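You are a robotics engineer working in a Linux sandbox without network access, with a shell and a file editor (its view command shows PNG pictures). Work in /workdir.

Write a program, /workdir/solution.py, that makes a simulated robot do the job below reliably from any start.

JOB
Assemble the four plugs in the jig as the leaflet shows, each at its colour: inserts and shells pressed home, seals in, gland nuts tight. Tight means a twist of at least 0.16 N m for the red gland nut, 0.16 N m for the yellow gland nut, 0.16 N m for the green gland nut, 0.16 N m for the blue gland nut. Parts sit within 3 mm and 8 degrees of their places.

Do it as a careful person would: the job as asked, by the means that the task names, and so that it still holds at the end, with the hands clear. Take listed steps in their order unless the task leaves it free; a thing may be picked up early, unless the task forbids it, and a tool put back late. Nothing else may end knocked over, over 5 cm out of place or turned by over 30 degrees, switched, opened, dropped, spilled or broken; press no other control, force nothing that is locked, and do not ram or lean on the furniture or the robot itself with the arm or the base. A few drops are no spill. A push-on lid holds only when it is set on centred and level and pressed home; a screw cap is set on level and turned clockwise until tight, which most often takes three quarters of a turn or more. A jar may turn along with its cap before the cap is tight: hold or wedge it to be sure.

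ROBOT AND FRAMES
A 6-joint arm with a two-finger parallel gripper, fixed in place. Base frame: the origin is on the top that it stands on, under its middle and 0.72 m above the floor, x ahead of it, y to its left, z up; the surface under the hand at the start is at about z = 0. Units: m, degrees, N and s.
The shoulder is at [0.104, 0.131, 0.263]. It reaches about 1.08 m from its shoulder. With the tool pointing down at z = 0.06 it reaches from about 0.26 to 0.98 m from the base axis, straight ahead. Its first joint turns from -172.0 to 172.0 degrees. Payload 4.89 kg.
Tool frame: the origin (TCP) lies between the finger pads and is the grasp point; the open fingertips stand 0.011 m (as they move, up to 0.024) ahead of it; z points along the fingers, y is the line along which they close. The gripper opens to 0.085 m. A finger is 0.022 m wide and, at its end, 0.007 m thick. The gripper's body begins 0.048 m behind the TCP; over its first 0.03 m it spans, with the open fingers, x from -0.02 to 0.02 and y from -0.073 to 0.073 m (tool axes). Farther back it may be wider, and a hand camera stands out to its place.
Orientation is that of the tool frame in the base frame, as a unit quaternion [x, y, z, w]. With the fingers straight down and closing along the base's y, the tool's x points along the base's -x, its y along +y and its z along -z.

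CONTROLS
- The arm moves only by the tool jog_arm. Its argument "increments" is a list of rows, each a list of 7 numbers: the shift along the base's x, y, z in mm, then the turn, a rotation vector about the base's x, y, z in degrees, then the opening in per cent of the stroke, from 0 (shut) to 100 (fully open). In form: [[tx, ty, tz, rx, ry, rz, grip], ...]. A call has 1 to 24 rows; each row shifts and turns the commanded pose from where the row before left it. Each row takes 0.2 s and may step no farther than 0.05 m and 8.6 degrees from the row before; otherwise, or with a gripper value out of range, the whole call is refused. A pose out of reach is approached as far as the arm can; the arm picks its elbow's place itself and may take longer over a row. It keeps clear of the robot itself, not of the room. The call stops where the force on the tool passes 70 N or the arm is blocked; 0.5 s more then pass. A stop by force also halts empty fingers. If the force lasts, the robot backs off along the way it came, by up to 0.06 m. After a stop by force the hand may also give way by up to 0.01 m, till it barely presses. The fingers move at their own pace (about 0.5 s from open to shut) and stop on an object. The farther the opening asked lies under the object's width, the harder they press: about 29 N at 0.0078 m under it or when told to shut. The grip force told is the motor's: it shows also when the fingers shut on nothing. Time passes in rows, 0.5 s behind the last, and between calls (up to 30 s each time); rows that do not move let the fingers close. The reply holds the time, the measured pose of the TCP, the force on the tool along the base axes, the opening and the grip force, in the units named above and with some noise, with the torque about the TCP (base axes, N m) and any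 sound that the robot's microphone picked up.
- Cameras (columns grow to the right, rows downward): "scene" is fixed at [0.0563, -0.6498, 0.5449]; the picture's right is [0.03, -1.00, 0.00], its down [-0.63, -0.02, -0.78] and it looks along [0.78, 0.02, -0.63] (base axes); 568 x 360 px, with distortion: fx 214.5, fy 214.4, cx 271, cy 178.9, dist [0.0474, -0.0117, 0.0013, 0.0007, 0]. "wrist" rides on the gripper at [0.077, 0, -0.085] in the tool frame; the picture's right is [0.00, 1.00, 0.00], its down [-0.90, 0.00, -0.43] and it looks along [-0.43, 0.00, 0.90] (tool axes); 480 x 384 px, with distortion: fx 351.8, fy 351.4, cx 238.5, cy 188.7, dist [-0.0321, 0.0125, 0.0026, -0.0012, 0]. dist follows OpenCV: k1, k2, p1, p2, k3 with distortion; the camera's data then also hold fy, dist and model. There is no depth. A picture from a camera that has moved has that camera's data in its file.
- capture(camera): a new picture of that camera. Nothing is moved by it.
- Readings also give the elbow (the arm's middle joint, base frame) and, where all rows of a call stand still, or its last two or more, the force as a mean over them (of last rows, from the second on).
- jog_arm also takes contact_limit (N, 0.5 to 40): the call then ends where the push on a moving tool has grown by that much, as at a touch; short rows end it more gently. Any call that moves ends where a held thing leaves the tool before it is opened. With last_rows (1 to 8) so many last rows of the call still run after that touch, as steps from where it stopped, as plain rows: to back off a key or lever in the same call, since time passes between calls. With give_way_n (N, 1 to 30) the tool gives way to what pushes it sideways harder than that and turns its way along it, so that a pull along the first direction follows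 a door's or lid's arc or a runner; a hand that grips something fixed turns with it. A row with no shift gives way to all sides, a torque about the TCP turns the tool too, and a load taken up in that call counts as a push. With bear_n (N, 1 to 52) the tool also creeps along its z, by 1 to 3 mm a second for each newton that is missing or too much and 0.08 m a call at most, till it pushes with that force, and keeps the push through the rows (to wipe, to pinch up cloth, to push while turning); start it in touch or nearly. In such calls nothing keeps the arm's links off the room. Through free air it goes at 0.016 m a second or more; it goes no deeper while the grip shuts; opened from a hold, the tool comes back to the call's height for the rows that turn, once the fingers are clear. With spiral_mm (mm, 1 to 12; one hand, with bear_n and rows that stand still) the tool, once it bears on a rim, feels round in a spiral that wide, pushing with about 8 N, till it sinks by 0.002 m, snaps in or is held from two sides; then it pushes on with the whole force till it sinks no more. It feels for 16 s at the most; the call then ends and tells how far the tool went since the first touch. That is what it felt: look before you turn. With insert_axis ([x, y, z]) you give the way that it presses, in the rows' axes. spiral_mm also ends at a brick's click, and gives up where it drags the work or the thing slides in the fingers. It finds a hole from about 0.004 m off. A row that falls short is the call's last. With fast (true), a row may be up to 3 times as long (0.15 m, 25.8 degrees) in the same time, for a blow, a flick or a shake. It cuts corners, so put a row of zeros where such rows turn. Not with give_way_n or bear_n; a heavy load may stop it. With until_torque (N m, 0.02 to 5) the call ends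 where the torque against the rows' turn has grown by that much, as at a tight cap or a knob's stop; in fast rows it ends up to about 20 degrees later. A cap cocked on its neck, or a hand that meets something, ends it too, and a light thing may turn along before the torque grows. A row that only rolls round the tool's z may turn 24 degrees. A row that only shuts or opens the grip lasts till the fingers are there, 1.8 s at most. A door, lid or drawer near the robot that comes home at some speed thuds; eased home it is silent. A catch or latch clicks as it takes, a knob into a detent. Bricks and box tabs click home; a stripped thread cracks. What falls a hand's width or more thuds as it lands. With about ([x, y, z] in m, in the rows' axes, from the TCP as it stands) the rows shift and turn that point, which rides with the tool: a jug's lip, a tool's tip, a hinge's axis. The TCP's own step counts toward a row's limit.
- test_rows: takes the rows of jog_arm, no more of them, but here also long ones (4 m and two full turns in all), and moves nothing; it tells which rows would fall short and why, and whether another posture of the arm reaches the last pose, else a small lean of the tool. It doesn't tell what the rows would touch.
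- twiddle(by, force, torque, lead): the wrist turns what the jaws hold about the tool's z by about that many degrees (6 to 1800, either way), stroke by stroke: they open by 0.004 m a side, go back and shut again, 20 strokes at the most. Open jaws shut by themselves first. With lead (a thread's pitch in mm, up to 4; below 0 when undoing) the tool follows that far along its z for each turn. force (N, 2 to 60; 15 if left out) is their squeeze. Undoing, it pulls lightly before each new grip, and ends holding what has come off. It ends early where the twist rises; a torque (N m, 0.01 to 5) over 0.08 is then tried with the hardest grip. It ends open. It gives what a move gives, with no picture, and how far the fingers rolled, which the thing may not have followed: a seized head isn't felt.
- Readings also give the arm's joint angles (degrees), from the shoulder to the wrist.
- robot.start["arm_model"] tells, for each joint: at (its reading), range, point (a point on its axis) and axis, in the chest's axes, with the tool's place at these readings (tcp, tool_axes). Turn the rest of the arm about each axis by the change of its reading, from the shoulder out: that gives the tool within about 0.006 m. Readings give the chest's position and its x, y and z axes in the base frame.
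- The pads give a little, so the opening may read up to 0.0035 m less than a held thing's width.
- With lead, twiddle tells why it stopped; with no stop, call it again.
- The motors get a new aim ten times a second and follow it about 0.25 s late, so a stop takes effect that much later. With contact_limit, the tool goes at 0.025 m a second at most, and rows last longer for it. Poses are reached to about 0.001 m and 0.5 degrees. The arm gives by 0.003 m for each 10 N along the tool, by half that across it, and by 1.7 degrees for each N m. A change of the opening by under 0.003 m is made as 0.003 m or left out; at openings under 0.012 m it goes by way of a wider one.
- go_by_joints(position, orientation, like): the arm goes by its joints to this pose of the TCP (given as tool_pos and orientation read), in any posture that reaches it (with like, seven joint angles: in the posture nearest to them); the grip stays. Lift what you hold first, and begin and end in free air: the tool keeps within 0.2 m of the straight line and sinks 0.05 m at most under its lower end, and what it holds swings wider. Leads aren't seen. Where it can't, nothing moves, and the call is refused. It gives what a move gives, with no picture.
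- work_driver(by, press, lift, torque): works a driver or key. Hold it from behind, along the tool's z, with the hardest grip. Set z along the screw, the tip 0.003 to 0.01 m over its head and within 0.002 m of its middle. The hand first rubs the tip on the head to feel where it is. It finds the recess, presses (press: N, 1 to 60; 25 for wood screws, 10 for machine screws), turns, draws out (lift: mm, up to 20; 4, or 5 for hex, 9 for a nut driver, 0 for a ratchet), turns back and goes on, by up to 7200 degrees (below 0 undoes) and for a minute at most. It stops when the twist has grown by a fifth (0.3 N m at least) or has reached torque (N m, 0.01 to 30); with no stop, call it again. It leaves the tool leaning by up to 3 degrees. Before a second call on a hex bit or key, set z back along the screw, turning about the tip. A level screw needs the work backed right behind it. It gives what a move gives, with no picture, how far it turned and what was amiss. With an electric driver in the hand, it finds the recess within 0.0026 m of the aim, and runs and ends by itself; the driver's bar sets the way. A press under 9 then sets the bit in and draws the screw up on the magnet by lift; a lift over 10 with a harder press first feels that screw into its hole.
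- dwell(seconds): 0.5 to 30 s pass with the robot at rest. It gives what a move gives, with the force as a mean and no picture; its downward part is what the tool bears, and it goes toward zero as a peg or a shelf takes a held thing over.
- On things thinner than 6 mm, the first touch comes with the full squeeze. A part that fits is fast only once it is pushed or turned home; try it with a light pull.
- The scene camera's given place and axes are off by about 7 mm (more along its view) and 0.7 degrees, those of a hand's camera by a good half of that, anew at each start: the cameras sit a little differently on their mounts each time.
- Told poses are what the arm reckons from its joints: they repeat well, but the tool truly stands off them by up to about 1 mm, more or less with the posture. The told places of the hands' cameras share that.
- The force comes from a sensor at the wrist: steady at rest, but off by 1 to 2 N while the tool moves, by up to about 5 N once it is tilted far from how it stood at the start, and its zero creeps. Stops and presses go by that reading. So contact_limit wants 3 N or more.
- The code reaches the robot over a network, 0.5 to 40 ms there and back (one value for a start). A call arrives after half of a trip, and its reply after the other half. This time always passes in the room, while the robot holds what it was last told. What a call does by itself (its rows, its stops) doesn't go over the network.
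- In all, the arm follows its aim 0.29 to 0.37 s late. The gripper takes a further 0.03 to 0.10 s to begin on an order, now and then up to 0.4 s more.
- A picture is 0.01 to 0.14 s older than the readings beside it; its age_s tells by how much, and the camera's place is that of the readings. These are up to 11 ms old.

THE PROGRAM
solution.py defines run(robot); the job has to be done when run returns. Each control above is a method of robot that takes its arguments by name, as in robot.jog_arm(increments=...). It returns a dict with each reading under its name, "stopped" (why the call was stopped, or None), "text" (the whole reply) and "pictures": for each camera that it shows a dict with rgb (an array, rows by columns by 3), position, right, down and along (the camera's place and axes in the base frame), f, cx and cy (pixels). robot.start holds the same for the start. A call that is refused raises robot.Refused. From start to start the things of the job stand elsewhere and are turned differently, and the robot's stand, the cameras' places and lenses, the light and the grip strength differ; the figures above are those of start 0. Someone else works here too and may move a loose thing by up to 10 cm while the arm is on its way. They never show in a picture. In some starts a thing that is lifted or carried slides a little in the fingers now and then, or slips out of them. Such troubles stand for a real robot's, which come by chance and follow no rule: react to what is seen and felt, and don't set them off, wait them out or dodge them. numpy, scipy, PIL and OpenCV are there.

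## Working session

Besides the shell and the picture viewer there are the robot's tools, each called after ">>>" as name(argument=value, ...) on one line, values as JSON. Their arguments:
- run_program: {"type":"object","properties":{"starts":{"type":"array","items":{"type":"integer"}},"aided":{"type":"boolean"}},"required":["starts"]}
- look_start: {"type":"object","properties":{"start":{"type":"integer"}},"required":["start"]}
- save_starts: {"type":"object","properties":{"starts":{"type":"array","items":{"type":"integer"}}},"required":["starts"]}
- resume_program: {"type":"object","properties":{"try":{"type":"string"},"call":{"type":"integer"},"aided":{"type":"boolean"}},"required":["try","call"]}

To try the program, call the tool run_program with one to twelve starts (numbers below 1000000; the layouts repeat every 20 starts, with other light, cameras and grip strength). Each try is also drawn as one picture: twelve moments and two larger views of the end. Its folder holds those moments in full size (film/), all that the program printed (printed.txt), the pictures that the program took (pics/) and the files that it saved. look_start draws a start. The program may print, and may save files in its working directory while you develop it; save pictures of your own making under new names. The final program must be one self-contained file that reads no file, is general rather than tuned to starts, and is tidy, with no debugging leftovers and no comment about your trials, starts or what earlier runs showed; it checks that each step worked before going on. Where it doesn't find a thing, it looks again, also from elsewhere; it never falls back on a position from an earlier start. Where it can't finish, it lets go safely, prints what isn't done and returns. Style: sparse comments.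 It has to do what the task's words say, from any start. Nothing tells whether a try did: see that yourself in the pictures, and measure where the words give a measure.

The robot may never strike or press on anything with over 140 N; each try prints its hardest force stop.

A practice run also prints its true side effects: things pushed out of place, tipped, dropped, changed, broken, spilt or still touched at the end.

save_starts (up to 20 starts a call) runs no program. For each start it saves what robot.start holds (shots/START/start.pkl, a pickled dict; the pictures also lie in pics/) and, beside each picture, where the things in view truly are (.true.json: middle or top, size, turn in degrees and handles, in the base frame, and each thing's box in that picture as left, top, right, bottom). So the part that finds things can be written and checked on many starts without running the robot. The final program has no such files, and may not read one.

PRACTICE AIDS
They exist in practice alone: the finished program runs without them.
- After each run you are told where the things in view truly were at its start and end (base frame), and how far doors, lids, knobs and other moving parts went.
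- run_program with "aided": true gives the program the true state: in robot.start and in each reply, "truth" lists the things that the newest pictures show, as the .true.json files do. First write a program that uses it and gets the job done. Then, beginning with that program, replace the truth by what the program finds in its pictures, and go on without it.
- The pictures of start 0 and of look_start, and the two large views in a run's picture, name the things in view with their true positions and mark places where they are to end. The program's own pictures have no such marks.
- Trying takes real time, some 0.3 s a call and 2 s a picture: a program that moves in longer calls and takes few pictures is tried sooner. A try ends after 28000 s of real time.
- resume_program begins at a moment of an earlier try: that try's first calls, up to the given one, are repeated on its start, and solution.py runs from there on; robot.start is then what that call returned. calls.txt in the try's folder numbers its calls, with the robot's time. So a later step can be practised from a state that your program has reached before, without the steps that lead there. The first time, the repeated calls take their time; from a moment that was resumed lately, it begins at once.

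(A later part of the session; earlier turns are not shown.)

```bash
cd /workdir
mkdir -p src; cat > src/10_head.py <<'E'
"""Assembles four plugs in their jig: inserts, shells, seals, gland nuts. Lengths are in mm."""
import itertools

import cv2
import numpy as np
from scipy import ndimage
from scipy.optimize import least_squares
from scipy.spatial.transform import Rotation

COLOURS = ("red", "yellow", "green", "blue")
UP = np.array([0.0, 0.0, 1.0])
TOOL_DOWN = np.diag([-1.0, 1.0, -1.0])

JIG_HALF = (148.0, 35.5)
JIG_HEIGHT = 26.0
STATIONS = (-111.0, -37.0, 37.0, 111.0)
PATCH_Y, PATCH_HALF = -29.4, (17.0, 5.5)
PIN_X = 9.5
BLOCK_HEIGHT = 24.0


class Trouble(Exception):
    """A step did not work out."""


def turn(axis, degrees):
    """Rotation matrices about an axis; broadcasts over the angles."""
    axis = np.asarray(axis, float)
    vec = np.radians(np.asarray(degrees, float))[..., None] * axis / np.linalg.norm(axis, axis=-1, keepdims=True)
    return Rotation.from_rotvec(vec.reshape(-1, 3)).as_matrix().reshape(vec.shape[:-1] + (3, 3))


def rot_z(degrees):
    return turn(UP, degrees)


def rot_y(degrees):
    return turn([0, 1, 0], degrees)


def from_rotvec(degrees):
    return Rotation.from_rotvec(degrees, degrees=True).as_matrix()


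def to_rotvec(R):
    return Rotation.from_matrix(R).as_rotvec(degrees=True)


def unit(v):
    return v / np.maximum(np.linalg.norm(v, axis=-1, keepdims=True), 1e-9)


def wrap(degrees, period=360.0):
    return (degrees + period / 2) % period - period / 2


def bearing(v):
    return np.degrees(np.arctan2(v[..., 1], v[..., 0]))


def slant(v):
    """Angle between a direction and the vertical."""
    return np.degrees(np.arccos(np.clip(v[..., 2], -1, 1)))


def ramp(x, zero, one):
    return np.clip((x - zero) / (one - zero), 0, 1)


def grid(*axes):
    return np.stack(np.meshgrid(*axes, indexing="ij"), -1).reshape(-1, len(axes)).astype(float)


class Pose:
    def __init__(self, R, p):
        self.R, self.p = np.asarray(R, float), np.asarray(p, float)

    def __matmul__(self, other):
        return Pose(self.R @ other.R, self.R @ other.p + self.p)

    def inverse(self):
        return Pose(self.R.T, -self.R.T @ self.p)

    def to_world(self, points):
        return np.asarray(points, float) @ self.R.T + self.p

    def to_local(self, points):
        return (np.asarray(points, float) - self.p) @ self.R

    def shifted(self, by):
        return Pose(self.R, self.p + by)

    @property
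    def axis(self):
        return self.R[:, 2]
E
cat > tmp/col.py <<'E'
import sys,json,pickle; sys.path.insert(0,'/workdir')
from base import *
def chroma(a):
    a=cv2.GaussianBlur(a.astype(np.float32),(0,0),0.7)+6
    return np.log(a[...,0]/a[...,1]),np.log(a[...,2]/a[...,1])
P=np.full((700,1400,3),255,np.uint8)
cols=dict(red=(0,0,255),yellow=(0,200,230),green=(0,160,0),blue=(255,0,0),cord=(0,0,0))
for ci,cn in enumerate(('wrist','scene')):
  for s in range(20):
    d=pickle.load(open(f'shots/{s}/start.pkl','rb'))['pictures'][cn]; a=d['rgb']; u,v=chroma(a)
    g=-(u+0.35*v); m=(g>np.percentile(g,80))&(a.mean(2)>50); ut,vt=np.median(u[m]),np.median(v[m])
    print(cn,s,round(ut,2),round(vt,2),np.median(a[m],0),end=' | ')
    u=u-ut; v=v-vt
    def plot(m,c,n=300):
        i=np.random.permutation(m.sum())[:n]; x=np.clip(250+u[m][i]*220,0,699).astype(int)+700*ci; y=np.clip(300-v[m][i]*220,0,699).astype(int); P[y,x]=c
    plot(a.mean(2)>25,(170,170,170),6000)
    for t in json.load(open(f'shots/{s}/pics/000_{cn}.true.json'))['things']:
        if 'box' in t and t['name'].split()[0] in cols and 'lead' not in t['name']:
            l,tp,r,b=t['box']; m=np.zeros(u.shape,bool); cv2.ellipse(m.view(np.uint8),((l+r)//2,(tp+b)//2),(int((r-l)*.33),int((b-tp)*.33)),0,0,360,1,-1); plot(m,cols[t['name'].split()[0]])
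for k in np.arange(-1,2.1,.5):
    for o in (0,700): cv2.line(P,(int(250+k*220)+o,0),(int(250+k*220)+o,700),(220,200,220),1)
    cv2.line(P,(0,int(300+k*220)),(1400,int(300+k*220)),(220,200,220),1)
cv2.imwrite('tmp/a.png',P)
E
python3 tmp/col.py | cut -c1-2000
```

```text
wrist 0 -0.01 -0.18 [94. 96. 80.] | wrist 1 -0.05 -0.19 [110. 114.  93.] | wrist 2 -0.03 -0.22 [87. 90. 71.] | wrist 3 0.05 -0.32 [140. 132.  93.] | wrist 4 -0.02 -0.14 [129. 131. 113.] | wrist 5 -0.02 -0.22 [92. 94. 74.] | wrist 6 0.01 -0.26 [87. 86. 64.] | wrist 7 0.0 -0.2 [114. 113.  91.] | wrist 8 -0.01 -0.25 [105. 107.  82.] | wrist 9 -0.03 -0.21 [71. 73. 57.] | wrist 10 -0.05 -0.17 [83. 87. 72.] | wrist 11 0.0 -0.2 [126. 125. 101.] | wrist 12 -0.02 -0.21 [114. 117.  93.] | wrist 13 -0.05 -0.15 [107. 113.  96.] | wrist 14 -0.03 -0.19 [109. 110.  90.] | wrist 15 0.01 -0.21 [108. 107.  85.] | wrist 16 -0.06 -0.17 [73. 78. 65.] | wrist 17 -0.04 -0.16 [120. 124. 104.] | wrist 18 -0.04 -0.21 [110. 113.  89.] | wrist 19 -0.01 -0.12 [178. 179. 158.] | scene 0 -0.04 -0.16 [128. 135. 115.] | scene 1 -0.04 -0.18 [112. 126. 104.] | scene 2 -0.02 -0.18 [115. 118.  96.] | scene 3 -0.06 -0.14 [172. 183. 159.] | scene 4 -0.08 -0.1 [122. 134. 121.] | scene 5 -0.05 -0.15 [128. 138. 121.] | scene 6 0.02 -0.22 [123. 121.  96.] | scene 7 -0.01 -0.18 [110. 116.  96.] | scene 8 -0.0 -0.25 [115. 115.  87.] | scene 9 -0.07 -0.17 [90. 96. 81.] | scene 10 -0.02 -0.21 [103. 106.  85.] | scene 11 0.0 -0.17 [155. 164. 140.] | scene 12 -0.03 -0.17 [112. 115.  93.] | scene 13 -0.01 -0.17 [136. 137. 114.] | scene 14 -0.01 -0.21 [101. 102.  83.] | scene 15 -0.02 -0.21 [122. 124.  98.] | scene 16 -0.1 -0.14 [80. 91. 78.] | scene 17 -0.03 -0.17 [128. 138. 117.] | scene 18 -0.02 -0.19 [150. 154. 127.] | scene 19 -0.0 -0.19 [87. 88.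 72.] | 
```

View /workdir/tmp/a.png

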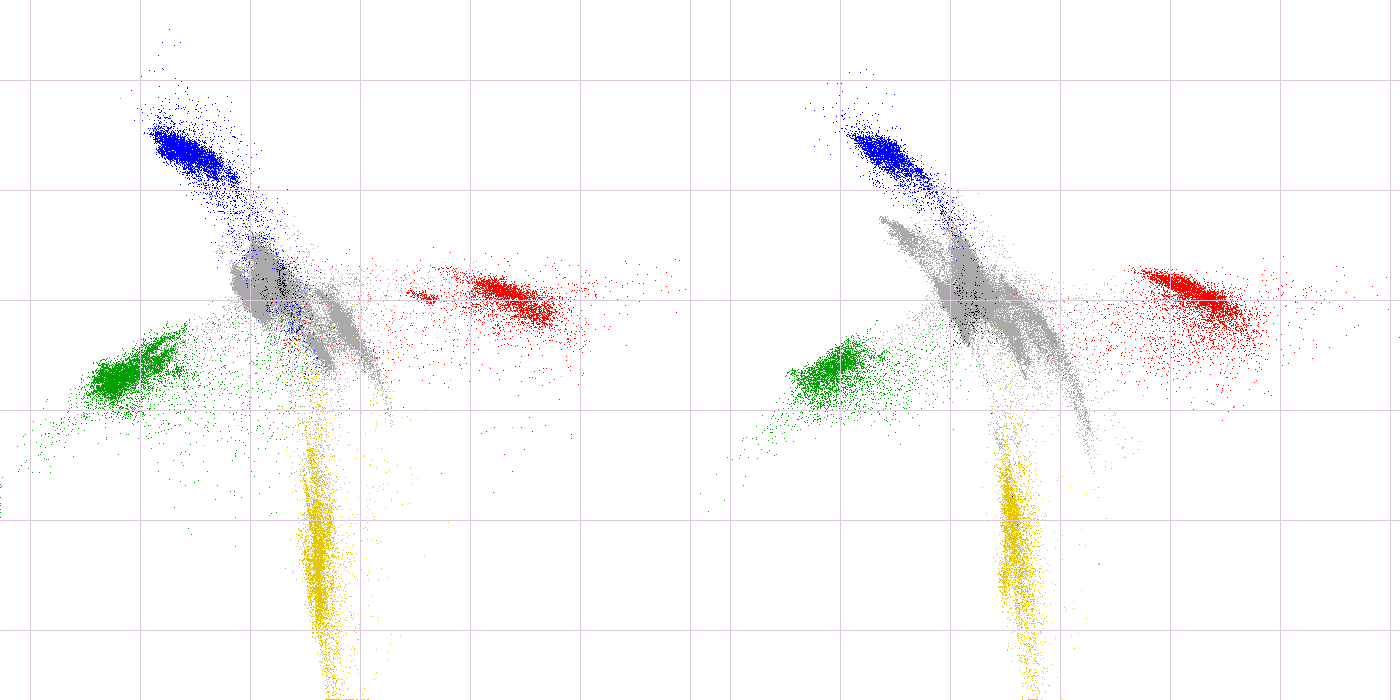

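```bash
cd /workdir && ls -la && cat src/10_head.py && cat base.py && cat exp.py
```

```text
total 52
drwxr-xr-x  9 agent agent 4096 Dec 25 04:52 .
drwxr-xr-x 22 root  root  4096 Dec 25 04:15 ..
drwxr-xr-x  2 agent agent 4096 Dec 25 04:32 __pycache__
-rw-r--r--  1 agent agent 2105 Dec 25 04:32 base.py
-rw-r--r--  1 agent agent 2139 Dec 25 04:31 exp.py
drwxr-xr-x  2 agent agent 4096 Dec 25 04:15 pics
drwxr-xr-x 13 agent agent 4096 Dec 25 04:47 runs
drwxr-xr-x 22 agent agent 4096 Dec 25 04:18 shots
-rw-r--r--  1 agent agent 1409 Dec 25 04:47 solution.py
drwxr-xr-x  2 agent agent 4096 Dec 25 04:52 src
drwxr-xr-x  3 agent agent 4096 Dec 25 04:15 start0
drwxr-xr-x  2 agent agent 4096 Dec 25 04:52 tmp
"""Assembles four plugs in their jig: inserts, shells, seals, gland nuts. Lengths are in mm."""
import itertools

import cv2
import numpy as np
from scipy import ndimage
from scipy.optimize import least_squares
from scipy.spatial.transform import Rotation

COLOURS = ("red", "yellow", "green", "blue")
UP = np.array([0.0, 0.0, 1.0])
TOOL_DOWN = np.diag([-1.0, 1.0, -1.0])

JIG_HALF = (148.0, 35.5)
JIG_HEIGHT = 26.0
STATIONS = (-111.0, -37.0, 37.0, 111.0)
PATCH_Y, PATCH_HALF = -29.4, (17.0, 5.5)
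PIN_X = 9.5
BLOCK_HEIGHT = 24.0


class Trouble(Exception):
    """A step did not work out."""


def turn(axis, degrees):
    """Rotation matrices about an axis; broadcasts over the angles."""
    axis = np.asarray(axis, float)
    vec = np.radians(np.asarray(degrees, float))[..., None] * axis / np.linalg.norm(axis, axis=-1, keepdims=True)
    return Rotation.from_rotvec(vec.reshape(-1, 3)).as_matrix().reshape(vec.shape[:-1] + (3, 3))


def rot_z(degrees):
    return turn(UP, degrees)


def rot_y(degrees):
    return turn([0, 1, 0], degrees)


def from_rotvec(degrees):
    return Rotation.from_rotvec(degrees, degrees=True).as_matrix()


def to_rotvec(R):
    return Rotation.from_matrix(R).as_rotvec(degrees=True)


def unit(v):
    return v / np.maximum(np.linalg.norm(v, axis=-1, keepdims=True), 1e-9)


def wrap(degrees, period=360.0):
    return (degrees + period / 2) % period - period / 2


def bearing(v):
    return np.degrees(np.arctan2(v[..., 1], v[..., 0]))


def slant(v):
    """Angle between a direction and the vertical."""
    return np.degrees(np.arccos(np.clip(v[..., 2], -1, 1)))


def ramp(x, zero, one):
    return np.clip((x - zero) / (one - zero), 0, 1)


def grid(*axes):
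    return np.stack(np.meshgrid(*axes, indexing="ij"), -1).reshape(-1, len(axes)).astype(float)


class Pose:
    def __init__(self, R, p):
        self.R, self.p = np.asarray(R, float), np.asarray(p, float)

    def __matmul__(self, other):
        return Pose(self.R @ other.R, self.R @ other.p + self.p)

    def inverse(self):
        return Pose(self.R.T, -self.R.T @ self.p)

    def to_world(self, points):
        return np.asarray(points, float) @ self.R.T + self.p

    def to_local(self, points):
        return (np.asarray(points, float) - self.p) @ self.R

    def shifted(self, by):
        return Pose(self.R, self.p + by)

    @property
    def axis(self):
        return self.R[:, 2]
import numpy as np, cv2, os, sys, pickle
from scipy.spatial.transform import Rotation as Rot
def Rdown(yaw, pitch=0):
    return Rot.from_euler('z',yaw,degrees=True)*Rot.from_euler('y',-pitch,degrees=True)*Rot.from_quat([0,1,0,0])
class Arm:
    def __init__(s,robot):
        s.r=robot; s.last=robot.start if 'tool_pos' in robot.start else robot.dwell(seconds=0.5); s.grip=100; s.n=0
        s.p=np.array(s.last['tool_pos']); s.R=Rot.from_quat(s.last['orientation'])
    def jog(s,rows,**k):
        s.last=s.r.jog_arm(increments=[[float(v) for v in r] for r in rows],**k)
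        s.p=np.array(s.last['tool_pos']); s.R=Rot.from_quat(s.last['orientation'])
        return s.last
    def move(s,p,R=None,grip=None,step=0.04,**k):
        if grip is not None: s.grip=grip
        R=s.R if R is None else R
        d=np.array(p)-s.p; w=(R*s.R.inv()).as_rotvec(degrees=True)
        n=int(max(1,np.ceil(np.linalg.norm(d)/step),np.ceil(np.linalg.norm(w)/8)))
        rows=[list(d*1000/n)+list(w/n)+[s.grip]]*n
        for i in range(0,n,24):
            r=s.jog(rows[i:i+24],**k)
            if r['stopped']: print('stopped',r['stopped']); break
        return r
    def shot(s,name=None,cam='wrist'):
        r=s.r.capture(camera=cam); return r['pictures'][cam]
class Cam:
    def __init__(s,d):
        s.p=np.array(d['position'],float); M=np.array([d['right'],d['down'],d['along']],float).T
        u,_,v=np.linalg.svd(M); s.R=u@v
        s.K=np.array([[d['f'],0,d['cx']],[0,d.get('fy',d['f']),d['cy']],[0,0,1]]); s.D=np.array(d.get('dist',[0]*5),float)
    def proj(s,P):
        q=(np.asarray(P,float)-s.p)@s.R; x,y=q[...,0]/q[...,2],q[...,1]/q[...,2]; k1,k2,p1,p2,k3=s.D; r=x*x+y*y; g=1+r*(k1+r*(k2+r*k3))
        return np.stack([(x*g+2*p1*x*y+p2*(r+2*x*x))*s.K[0,0]+s.K[0,2],(y*g+p1*(r+2*y*y)+2*p2*x*y)*s.K[1,1]+s.K[1,2]],-1)
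    def ray(s,uv):
        uv=np.asarray(uv,float); n=cv2.undistortPoints(uv.reshape(-1,1,2),s.K,s.D).reshape(-1,2)
        return (np.c_[n,np.ones(len(n))]@s.R.T).reshape(uv.shape[:-1]+(3,))
    def ground(s,uv,z=0):
        d=s.ray(uv); return s.p+d*((z-s.p[2])/d[...,2:3])
from base import *
np.set_printoptions(precision=1,suppress=True,linewidth=160)
LOG=open('log.txt','w')
def say(*a): print(*a,file=LOG,flush=True)
def tip(w): return (24.3-57.15+np.sqrt(57.15**2-((w-11)/2)**2))/1000
class A2(Arm):
    def __init__(s,robot,grip=100):
        super().__init__(robot); s.cp=s.p.copy(); s.cR=s.R; s.grip=grip; s.log=[]
    def jog(s,rows,**k):
        p0=s.cp.copy()
        r=super().jog(rows,**k)
        for x in rows: s.cp=s.cp+np.array(x[:3])/1000; s.cR=Rot.from_rotvec(x[3:6],degrees=True)*s.cR
        if r['stopped'] or 'bear_n' in k: s.cp=s.p.copy(); s.cR=s.R
        return r
    def move(s,p,R=None,grip=None,step=0.04,**k):
        if grip is not None: s.grip=grip
        R=s.cR if R is None else R
        d=np.array(p)-s.cp; w=(R*s.cR.inv()).as_rotvec(degrees=True)
        n=int(max(1,np.ceil(np.linalg.norm(d)/step),np.ceil(np.linalg.norm(w)/8)))
        rows=[list(d*1000/n)+list(w/n)+[s.grip]]*n
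        for i in range(0,n,24):
            r=s.jog(rows[i:i+24],**k)
            if r['stopped']: break
        return r
    def rel(s,dz,**k): return s.move(s.cp+[0,0,dz/1000],**k)
    def hold(s,n=2,grip=None,**k):
        if grip is not None: s.grip=grip
        return s.jog([[0,0,0,0,0,0,s.grip]]*n,**k)
    def show(s,tag):
        r=s.last; std=('time','tool_pos','orientation','force','wrist_torque','opening','grasp_force','joint angles','elbow','joints allow','chest','mean force')
        ex=[l for l in r['text'].split('\n') if not l.startswith(std)]
        say(tag,s.p*1000,np.round((s.R*Rdown(0).inv()).as_rotvec(degrees=True),1),'F',r['force'],'T',r['wrist_torque'],'op',round(r['opening']*1000,1),r['grasp_force'],'|',' / '.join(ex)[:260])
    def pic(s,tag,names=()):
        r={**s.last,**s.r.capture(camera='wrist')}; r['tag']=tag; s.log.append(r); pickle.dump(s.log,open('log.pkl','wb'))
        cv2.imwrite(f'p{len(s.log):02d}_{tag}.png',r['pictures']['wrist']['rgb'][:,:,::-1])
        for t in r.get('truth',[]):
            if any(n in t['name'] for n in names) and 'box' in t: say('   truth',t['name'],t['centre'],t['yaw'],t['tilt'],t['foot_top_z'])
        return r
```

```bash
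cd /workdir && cat tmp/ba.py && cat tmp/mont.py && ls tmp shots shots/0 shots/0/pics runs && python -c "
import json
d=json.load(open('shots/0/pics/000_scene.true.json'));print(json.dumps(d)[:3000])"
```

```text
import sys; sys.path.insert(0,'/workdir')
from base import *
from scipy.optimize import least_squares
L=[r for r in pickle.load(open('runs/005_start2/log.pkl','rb')) if r['tag']=='jig']
np.set_printoptions(precision=2,suppress=True,linewidth=160)
for r in L[:4]:
    c=Cam(r['pictures']['wrist']); R=Rot.from_quat(r['orientation'])
    print(r['orientation'],R.inv().apply(c.p-r['tool_pos'])*1000,(R.inv()*Rot.from_matrix(c.R)).as_euler('xyz',degrees=True))
J=np.array([0.2125,-0.5195,0.024]); ex=np.array([0.005,-1,0]); ex/=np.linalg.norm(ex); ey=np.cross([0,0,1],ex)
s=0.00025
gx,gy=np.meshgrid(np.arange(-640,641)*s,np.arange(-180,181)*s)
G=J+gx[...,None]*ex+gy[...,None]*ey
ims=[];obs=[]
F=[(u+d,0,'h') for u in(-.111,-.037,.037,.111) for d in(-.0095,.0095)]+[(u,v,'s') for u in(-.142,.142) for v in(-.028,.028)]+[(u,-.028,'p') for u in(-.111,-.037,.037,.111)]
for k,r in enumerate(L):
    c=Cam(r['pictures']['wrist']); uv=c.proj(G).astype(np.float32)
    a=cv2.remap(r['pictures']['wrist']['rgb'].astype(np.float32),uv[...,0],uv[...,1],cv2.INTER_CUBIC); ims.append(a)
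    for j,(u,v,t) in enumerate(F):
        q=c.proj(J+u*ex+v*ey)
        m=50 if t=='p' else 10
        if not(m<q[0]<480-m and m/2<q[1]<(245 if abs(q[0]-240)>100 else 374)): continue
        x,y=u/s+640,v/s+180
        for it in range(6):
            w,h=(91,33) if t=='p' else (22,22)
            b=cv2.getRectSubPix(a,(2*w+1,2*h+1),(x,y)); X,Y=np.meshgrid(np.arange(-w,w+1),np.arange(-h,h+1))
            if t=='p':
                bg=np.median(np.r_[b[20:,:8].reshape(-1,3),b[20:,-8:].reshape(-1,3)],0); fg=np.median(b[h-8:h+8,w-30:w+30].reshape(-1,3),0)
                W=np.clip((((b-bg)@(fg-bg))/((fg-bg)@(fg-bg))-.3)/.4,0,1)*(Y>-28)
            else:
                g=b[...,0] if t=='h' else b[...,2]; rr=np.hypot(X,Y); bg=np.median(g[(rr>16)&(rr<22)])
                W=np.clip((.85-g/bg)/.25,0,1) if t=='h' else np.clip((g/bg-1.3)/.4,0,1)
                W=W*(rr<18)
            if W.sum()<20: break
            x+=(W*X).sum()/W.sum(); y+=(W*Y).sum()/W.sum()
        else: obs.append((k,j,c.proj(J+(x-640)*s*ex+(y-180)*s*ey),2*np.sqrt(W.sum()/np.pi)*s))
cv2.imwrite('tmp/a.png',np.vstack([ims[1],ims[11]])[:,:,::-1])
cams=[Cam(r['pictures']['wrist']) for r in L]
import copy
def cam(k,x):
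    c=copy.copy(cams[k]); c.p=c.p+c.R@x[:3]/1000; c.R=c.R@Rot.from_rotvec(x[3:6],degrees=True).as_matrix(); c.K=c.K.copy(); c.K[0,0]*=1+x[6]/100; c.K[1,1]*=1+x[6]/100; return c
P0=np.array([J+u*ex+v*ey for u,v,t in F])
def res(x,views,ff):
    P=P0+x[7:].reshape(-1,3)/1000; C=[cam(k,x) for k in range(len(L))]
    return np.r_[np.concatenate([C[k].proj(P[j])-q for k,j,q,_ in obs if k in views]),x[6]*ff,x[:3]/30]
for views,ff in [(range(8),1000),(range(12),1000),(range(12),0.01)]:
    o=least_squares(res,np.zeros(7+3*len(F)),args=(views,ff),loss='soft_l1',f_scale=.3)
    print(o.x[:7],'rms',np.sqrt(np.mean(o.fun**2)))
    P=P0+o.x[7:].reshape(-1,3)/1000
    e=P[7]-P[0]; e[2]=0; e/=np.linalg.norm(e); c=P[:8].mean(0); print('centre',c*1000,np.degrees(np.arctan2(e[1],e[0])))
    if ff==1000 and len(views)==12:
      print((np.c_[(P-c)@e,(P-c)@np.cross([0,0,1],e),P[:,2]]*1000).T)
      f=o.fun[:-4].reshape(-1,2); ks=np.array([k for k,*_ in obs])
      for k in views: print(k,(ks==k).sum(),f[ks==k].mean(0),f[ks==k].std(0))
print([round(np.median([d for k,j,q,d in obs if j==i])*1000,1) for i in range(12)])
import sys,cv2,numpy as np
out=sys.argv[1]; cols=int(sys.argv[2]); sc=float(sys.argv[3]); fs=sys.argv[4:]
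ims=[]
for f in fs:
    a=cv2.imread(f); a=cv2.resize(a,None,fx=sc,fy=sc,interpolation=cv2.INTER_CUBIC if sc>1 else cv2.INTER_AREA)
    cv2.putText(a,f.split('/')[-1][:-4],(3,14),0,0.45,(255,0,255),1); ims.append(a)
h=max(a.shape[0] for a in ims); w=max(a.shape[1] for a in ims)
rows=(len(ims)+cols-1)//cols
M=np.zeros((rows*h,cols*w,3),np.uint8)
for i,a in enumerate(ims): M[i//cols*h:i//cols*h+a.shape[0],i%cols*w:i%cols*w+a.shape[1]]=a
cv2.imwrite(out,M)
runs:
002_start1
003_start2
004_start2
005_start2
006_start2
007_start2
008_start2
009_start2
010_start2
011_start2
012_start2

shots:
0
1
10
11
12
13
14
15
16
17
18
19
2
3
4
5
6
7
8
9

shots/0:
pics
start.pkl

shots/0/pics:
000_scene.json
000_scene.png
000_scene.true.json
000_wrist.json
000_wrist.png
000_wrist.true.json

tmp:
a.png
b.png
ba.py
col.py
mont.py
ov.py
ov2.py
sc0.png
sc12.png
sc16.png
sc4.png
sc8.png
t.py
v1.py
wr0.png
wr10.png
{"time_s": 0.0, "things": [{"name": "cord seal", "centre": [0.838, -0.253, 0.009], "size": [0.013, 0.013, 0.018], "yaw": -131.0, "tilt": 0, "foot_top_z": [0.0, 0.018]}, {"name": "red pin insert", "centre": [0.418, -0.058, 0.022], "size": [0.037, 0.037, 0.044], "yaw": -82.0, "tilt": 0, "foot_top_z": [0.0, 0.044], "box": [50, 234, 70, 248]}, {"name": "red plug shell", "centre": [0.803, -0.563, 0.022], "size": [0.038, 0.038, 0.044], "yaw": 108.0, "tilt": 0, "foot_top_z": [0.0, 0.044], "box": [251, 159, 261, 172]}, {"name": "red gland nut", "centre": [0.494, 0.03, 0.011], "size": [0.028, 0.028, 0.022], "yaw": 43.0, "tilt": 0, "foot_top_z": [0.0, 0.022], "box": [46, 216, 62, 227]}, {"name": "yellow pin insert", "centre": [0.409, -0.248, 0.027], "size": [0.037, 0.037, 0.044], "yaw": -7.0, "tilt": 0, "foot_top_z": [0.005, 0.049], "box": [120, 235, 136, 250]}, {"name": "yellow plug shell", "centre":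 [0.975, -0.437, 0.022], "size": [0.038, 0.038, 0.044], "yaw": -49.0, "tilt": 0, "foot_top_z": [0.0, 0.044], "box": [229, 139, 237, 149]}, {"name": "yellow gland nut", "centre": [0.637, -0.04, 0.011], "size": [0.028, 0.028, 0.022], "yaw": -178.0, "tilt": 0, "foot_top_z": [0.0, 0.022], "box": [101, 186, 113, 195]}, {"name": "green pin insert", "centre": [0.483, -0.19, 0.027], "size": [0.037, 0.037, 0.044], "yaw": -7.0, "tilt": 0, "foot_top_z": [0.005, 0.049], "box": [114, 214, 130, 228]}, {"name": "green plug shell", "centre": [0.695, -0.454, 0.022], "size": [0.038, 0.038, 0.044], "yaw": 45.0, "tilt": 0, "foot_top_z": [0.0, 0.044], "box": [220, 174, 230, 188]}, {"name": "green gland nut", "centre": [0.539, -0.106, 0.011], "size": [0.028, 0.028, 0.022], "yaw": 154.0, "tilt": 0, "foot_top_z": [0.0, 0.022], "box": [102, 206, 114, 217]}, {"name": "blue pin insert", "centre": [0.475, -0.256, 0.027], "size": [0.037, 0.037, 0.044], "yaw": -7.0, "tilt": 0, "foot_top_z": [0.005, 0.049], "box": [135, 217, 150, 230]}, {"name": "blue plug shell", "centre": [0.826, -0.306, 0.022], "size": [0.038, 0.038, 0.044], "yaw": -145.0, "tilt": 0, "foot_top_z": [0.0, 0.044], "box": [191, 155, 202, 167]}, {"name": "blue gland nut", "centre": [0.6, 0.09, 0.011], "size": [0.028, 0.028, 0.022], "yaw": -105.0, "tilt": 0, "foot_top_z": [0.0, 0.022], "box": [54, 192, 68, 202]}, {"name": "plug leaflet", "centre": [0.872, -0.077, 0.133], "size": [0.42, 0.193, 0.265], "yaw": -44.0, "tilt": 0, "foot_top_z": [0.0, 0.265], "box": [51, 82, 202, 189]}, {"name": "slotted block", "centre": [0.446, -0.219, 0.012], "size": [0.124, 0.124, 0.024], "yaw": -7.0, "tilt": 0, "foot_top_z": [0.0, 0.024], "box": [87, 215, 160, 261]}, {"name": "grey lead", "centre": [0.424, 0.178, 0.003], "corners": [[0.347, 0.217, 0.008],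 [0.459, 0.122, 0.002], [0.484, 0.145, 0.002], [0.384, 0.253, 0.007]], "top_z": 0.008, "box": [-26, 225, 18, 253]}]}
```

```bash
cd /workdir && python tmp/mont.py tmp/a.png 3 1.0 shots/{0,1,2,3,4,5,6,7,8}/pics/000_scene.png; ls runs/005_start2 runs/005_start2/pics | head -80
```

```text
runs/005_start2:
calls.txt
film
film.png
log.pkl
pics
printed.txt
solution.py

runs/005_start2/pics:
000_scene.json
000_scene.png
000_wrist.json
000_wrist.png
004_wrist.json
004_wrist.png
009_wrist.json
009_wrist.png
015_wrist.json
015_wrist.png
019_wrist.json
019_wrist.png
024_wrist.json
024_wrist.png
029_wrist.json
029_wrist.png
033_wrist.json
033_wrist.png
038_wrist.json
038_wrist.png
043_wrist.json
043_wrist.png
049_wrist.json
049_wrist.png
053_wrist.json
053_wrist.png
058_wrist.json
058_wrist.png
064_wrist.json
064_wrist.png
070_wrist.json
070_wrist.png
076_wrist.json
076_wrist.png
082_wrist.json
082_wrist.png
087_wrist.json
087_wrist.png
093_wrist.json
093_wrist.png
099_wrist.json
099_wrist.png
105_wrist.json
105_wrist.png
111_wrist.json
111_wrist.png
117_wrist.json
117_wrist.png
123_wrist.json
123_wrist.png
128_wrist.json
128_wrist.png
134_wrist.json
134_wrist.png
140_wrist.json
140_wrist.png
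146_wrist.json
146_wrist.png
150_wrist.json
150_wrist.png
154_wrist.json
154_wrist.png
157_wrist.json
157_wrist.png
160_wrist.json
160_wrist.png
163_wrist.json
163_wrist.png
167_wrist.json
167_wrist.png
```

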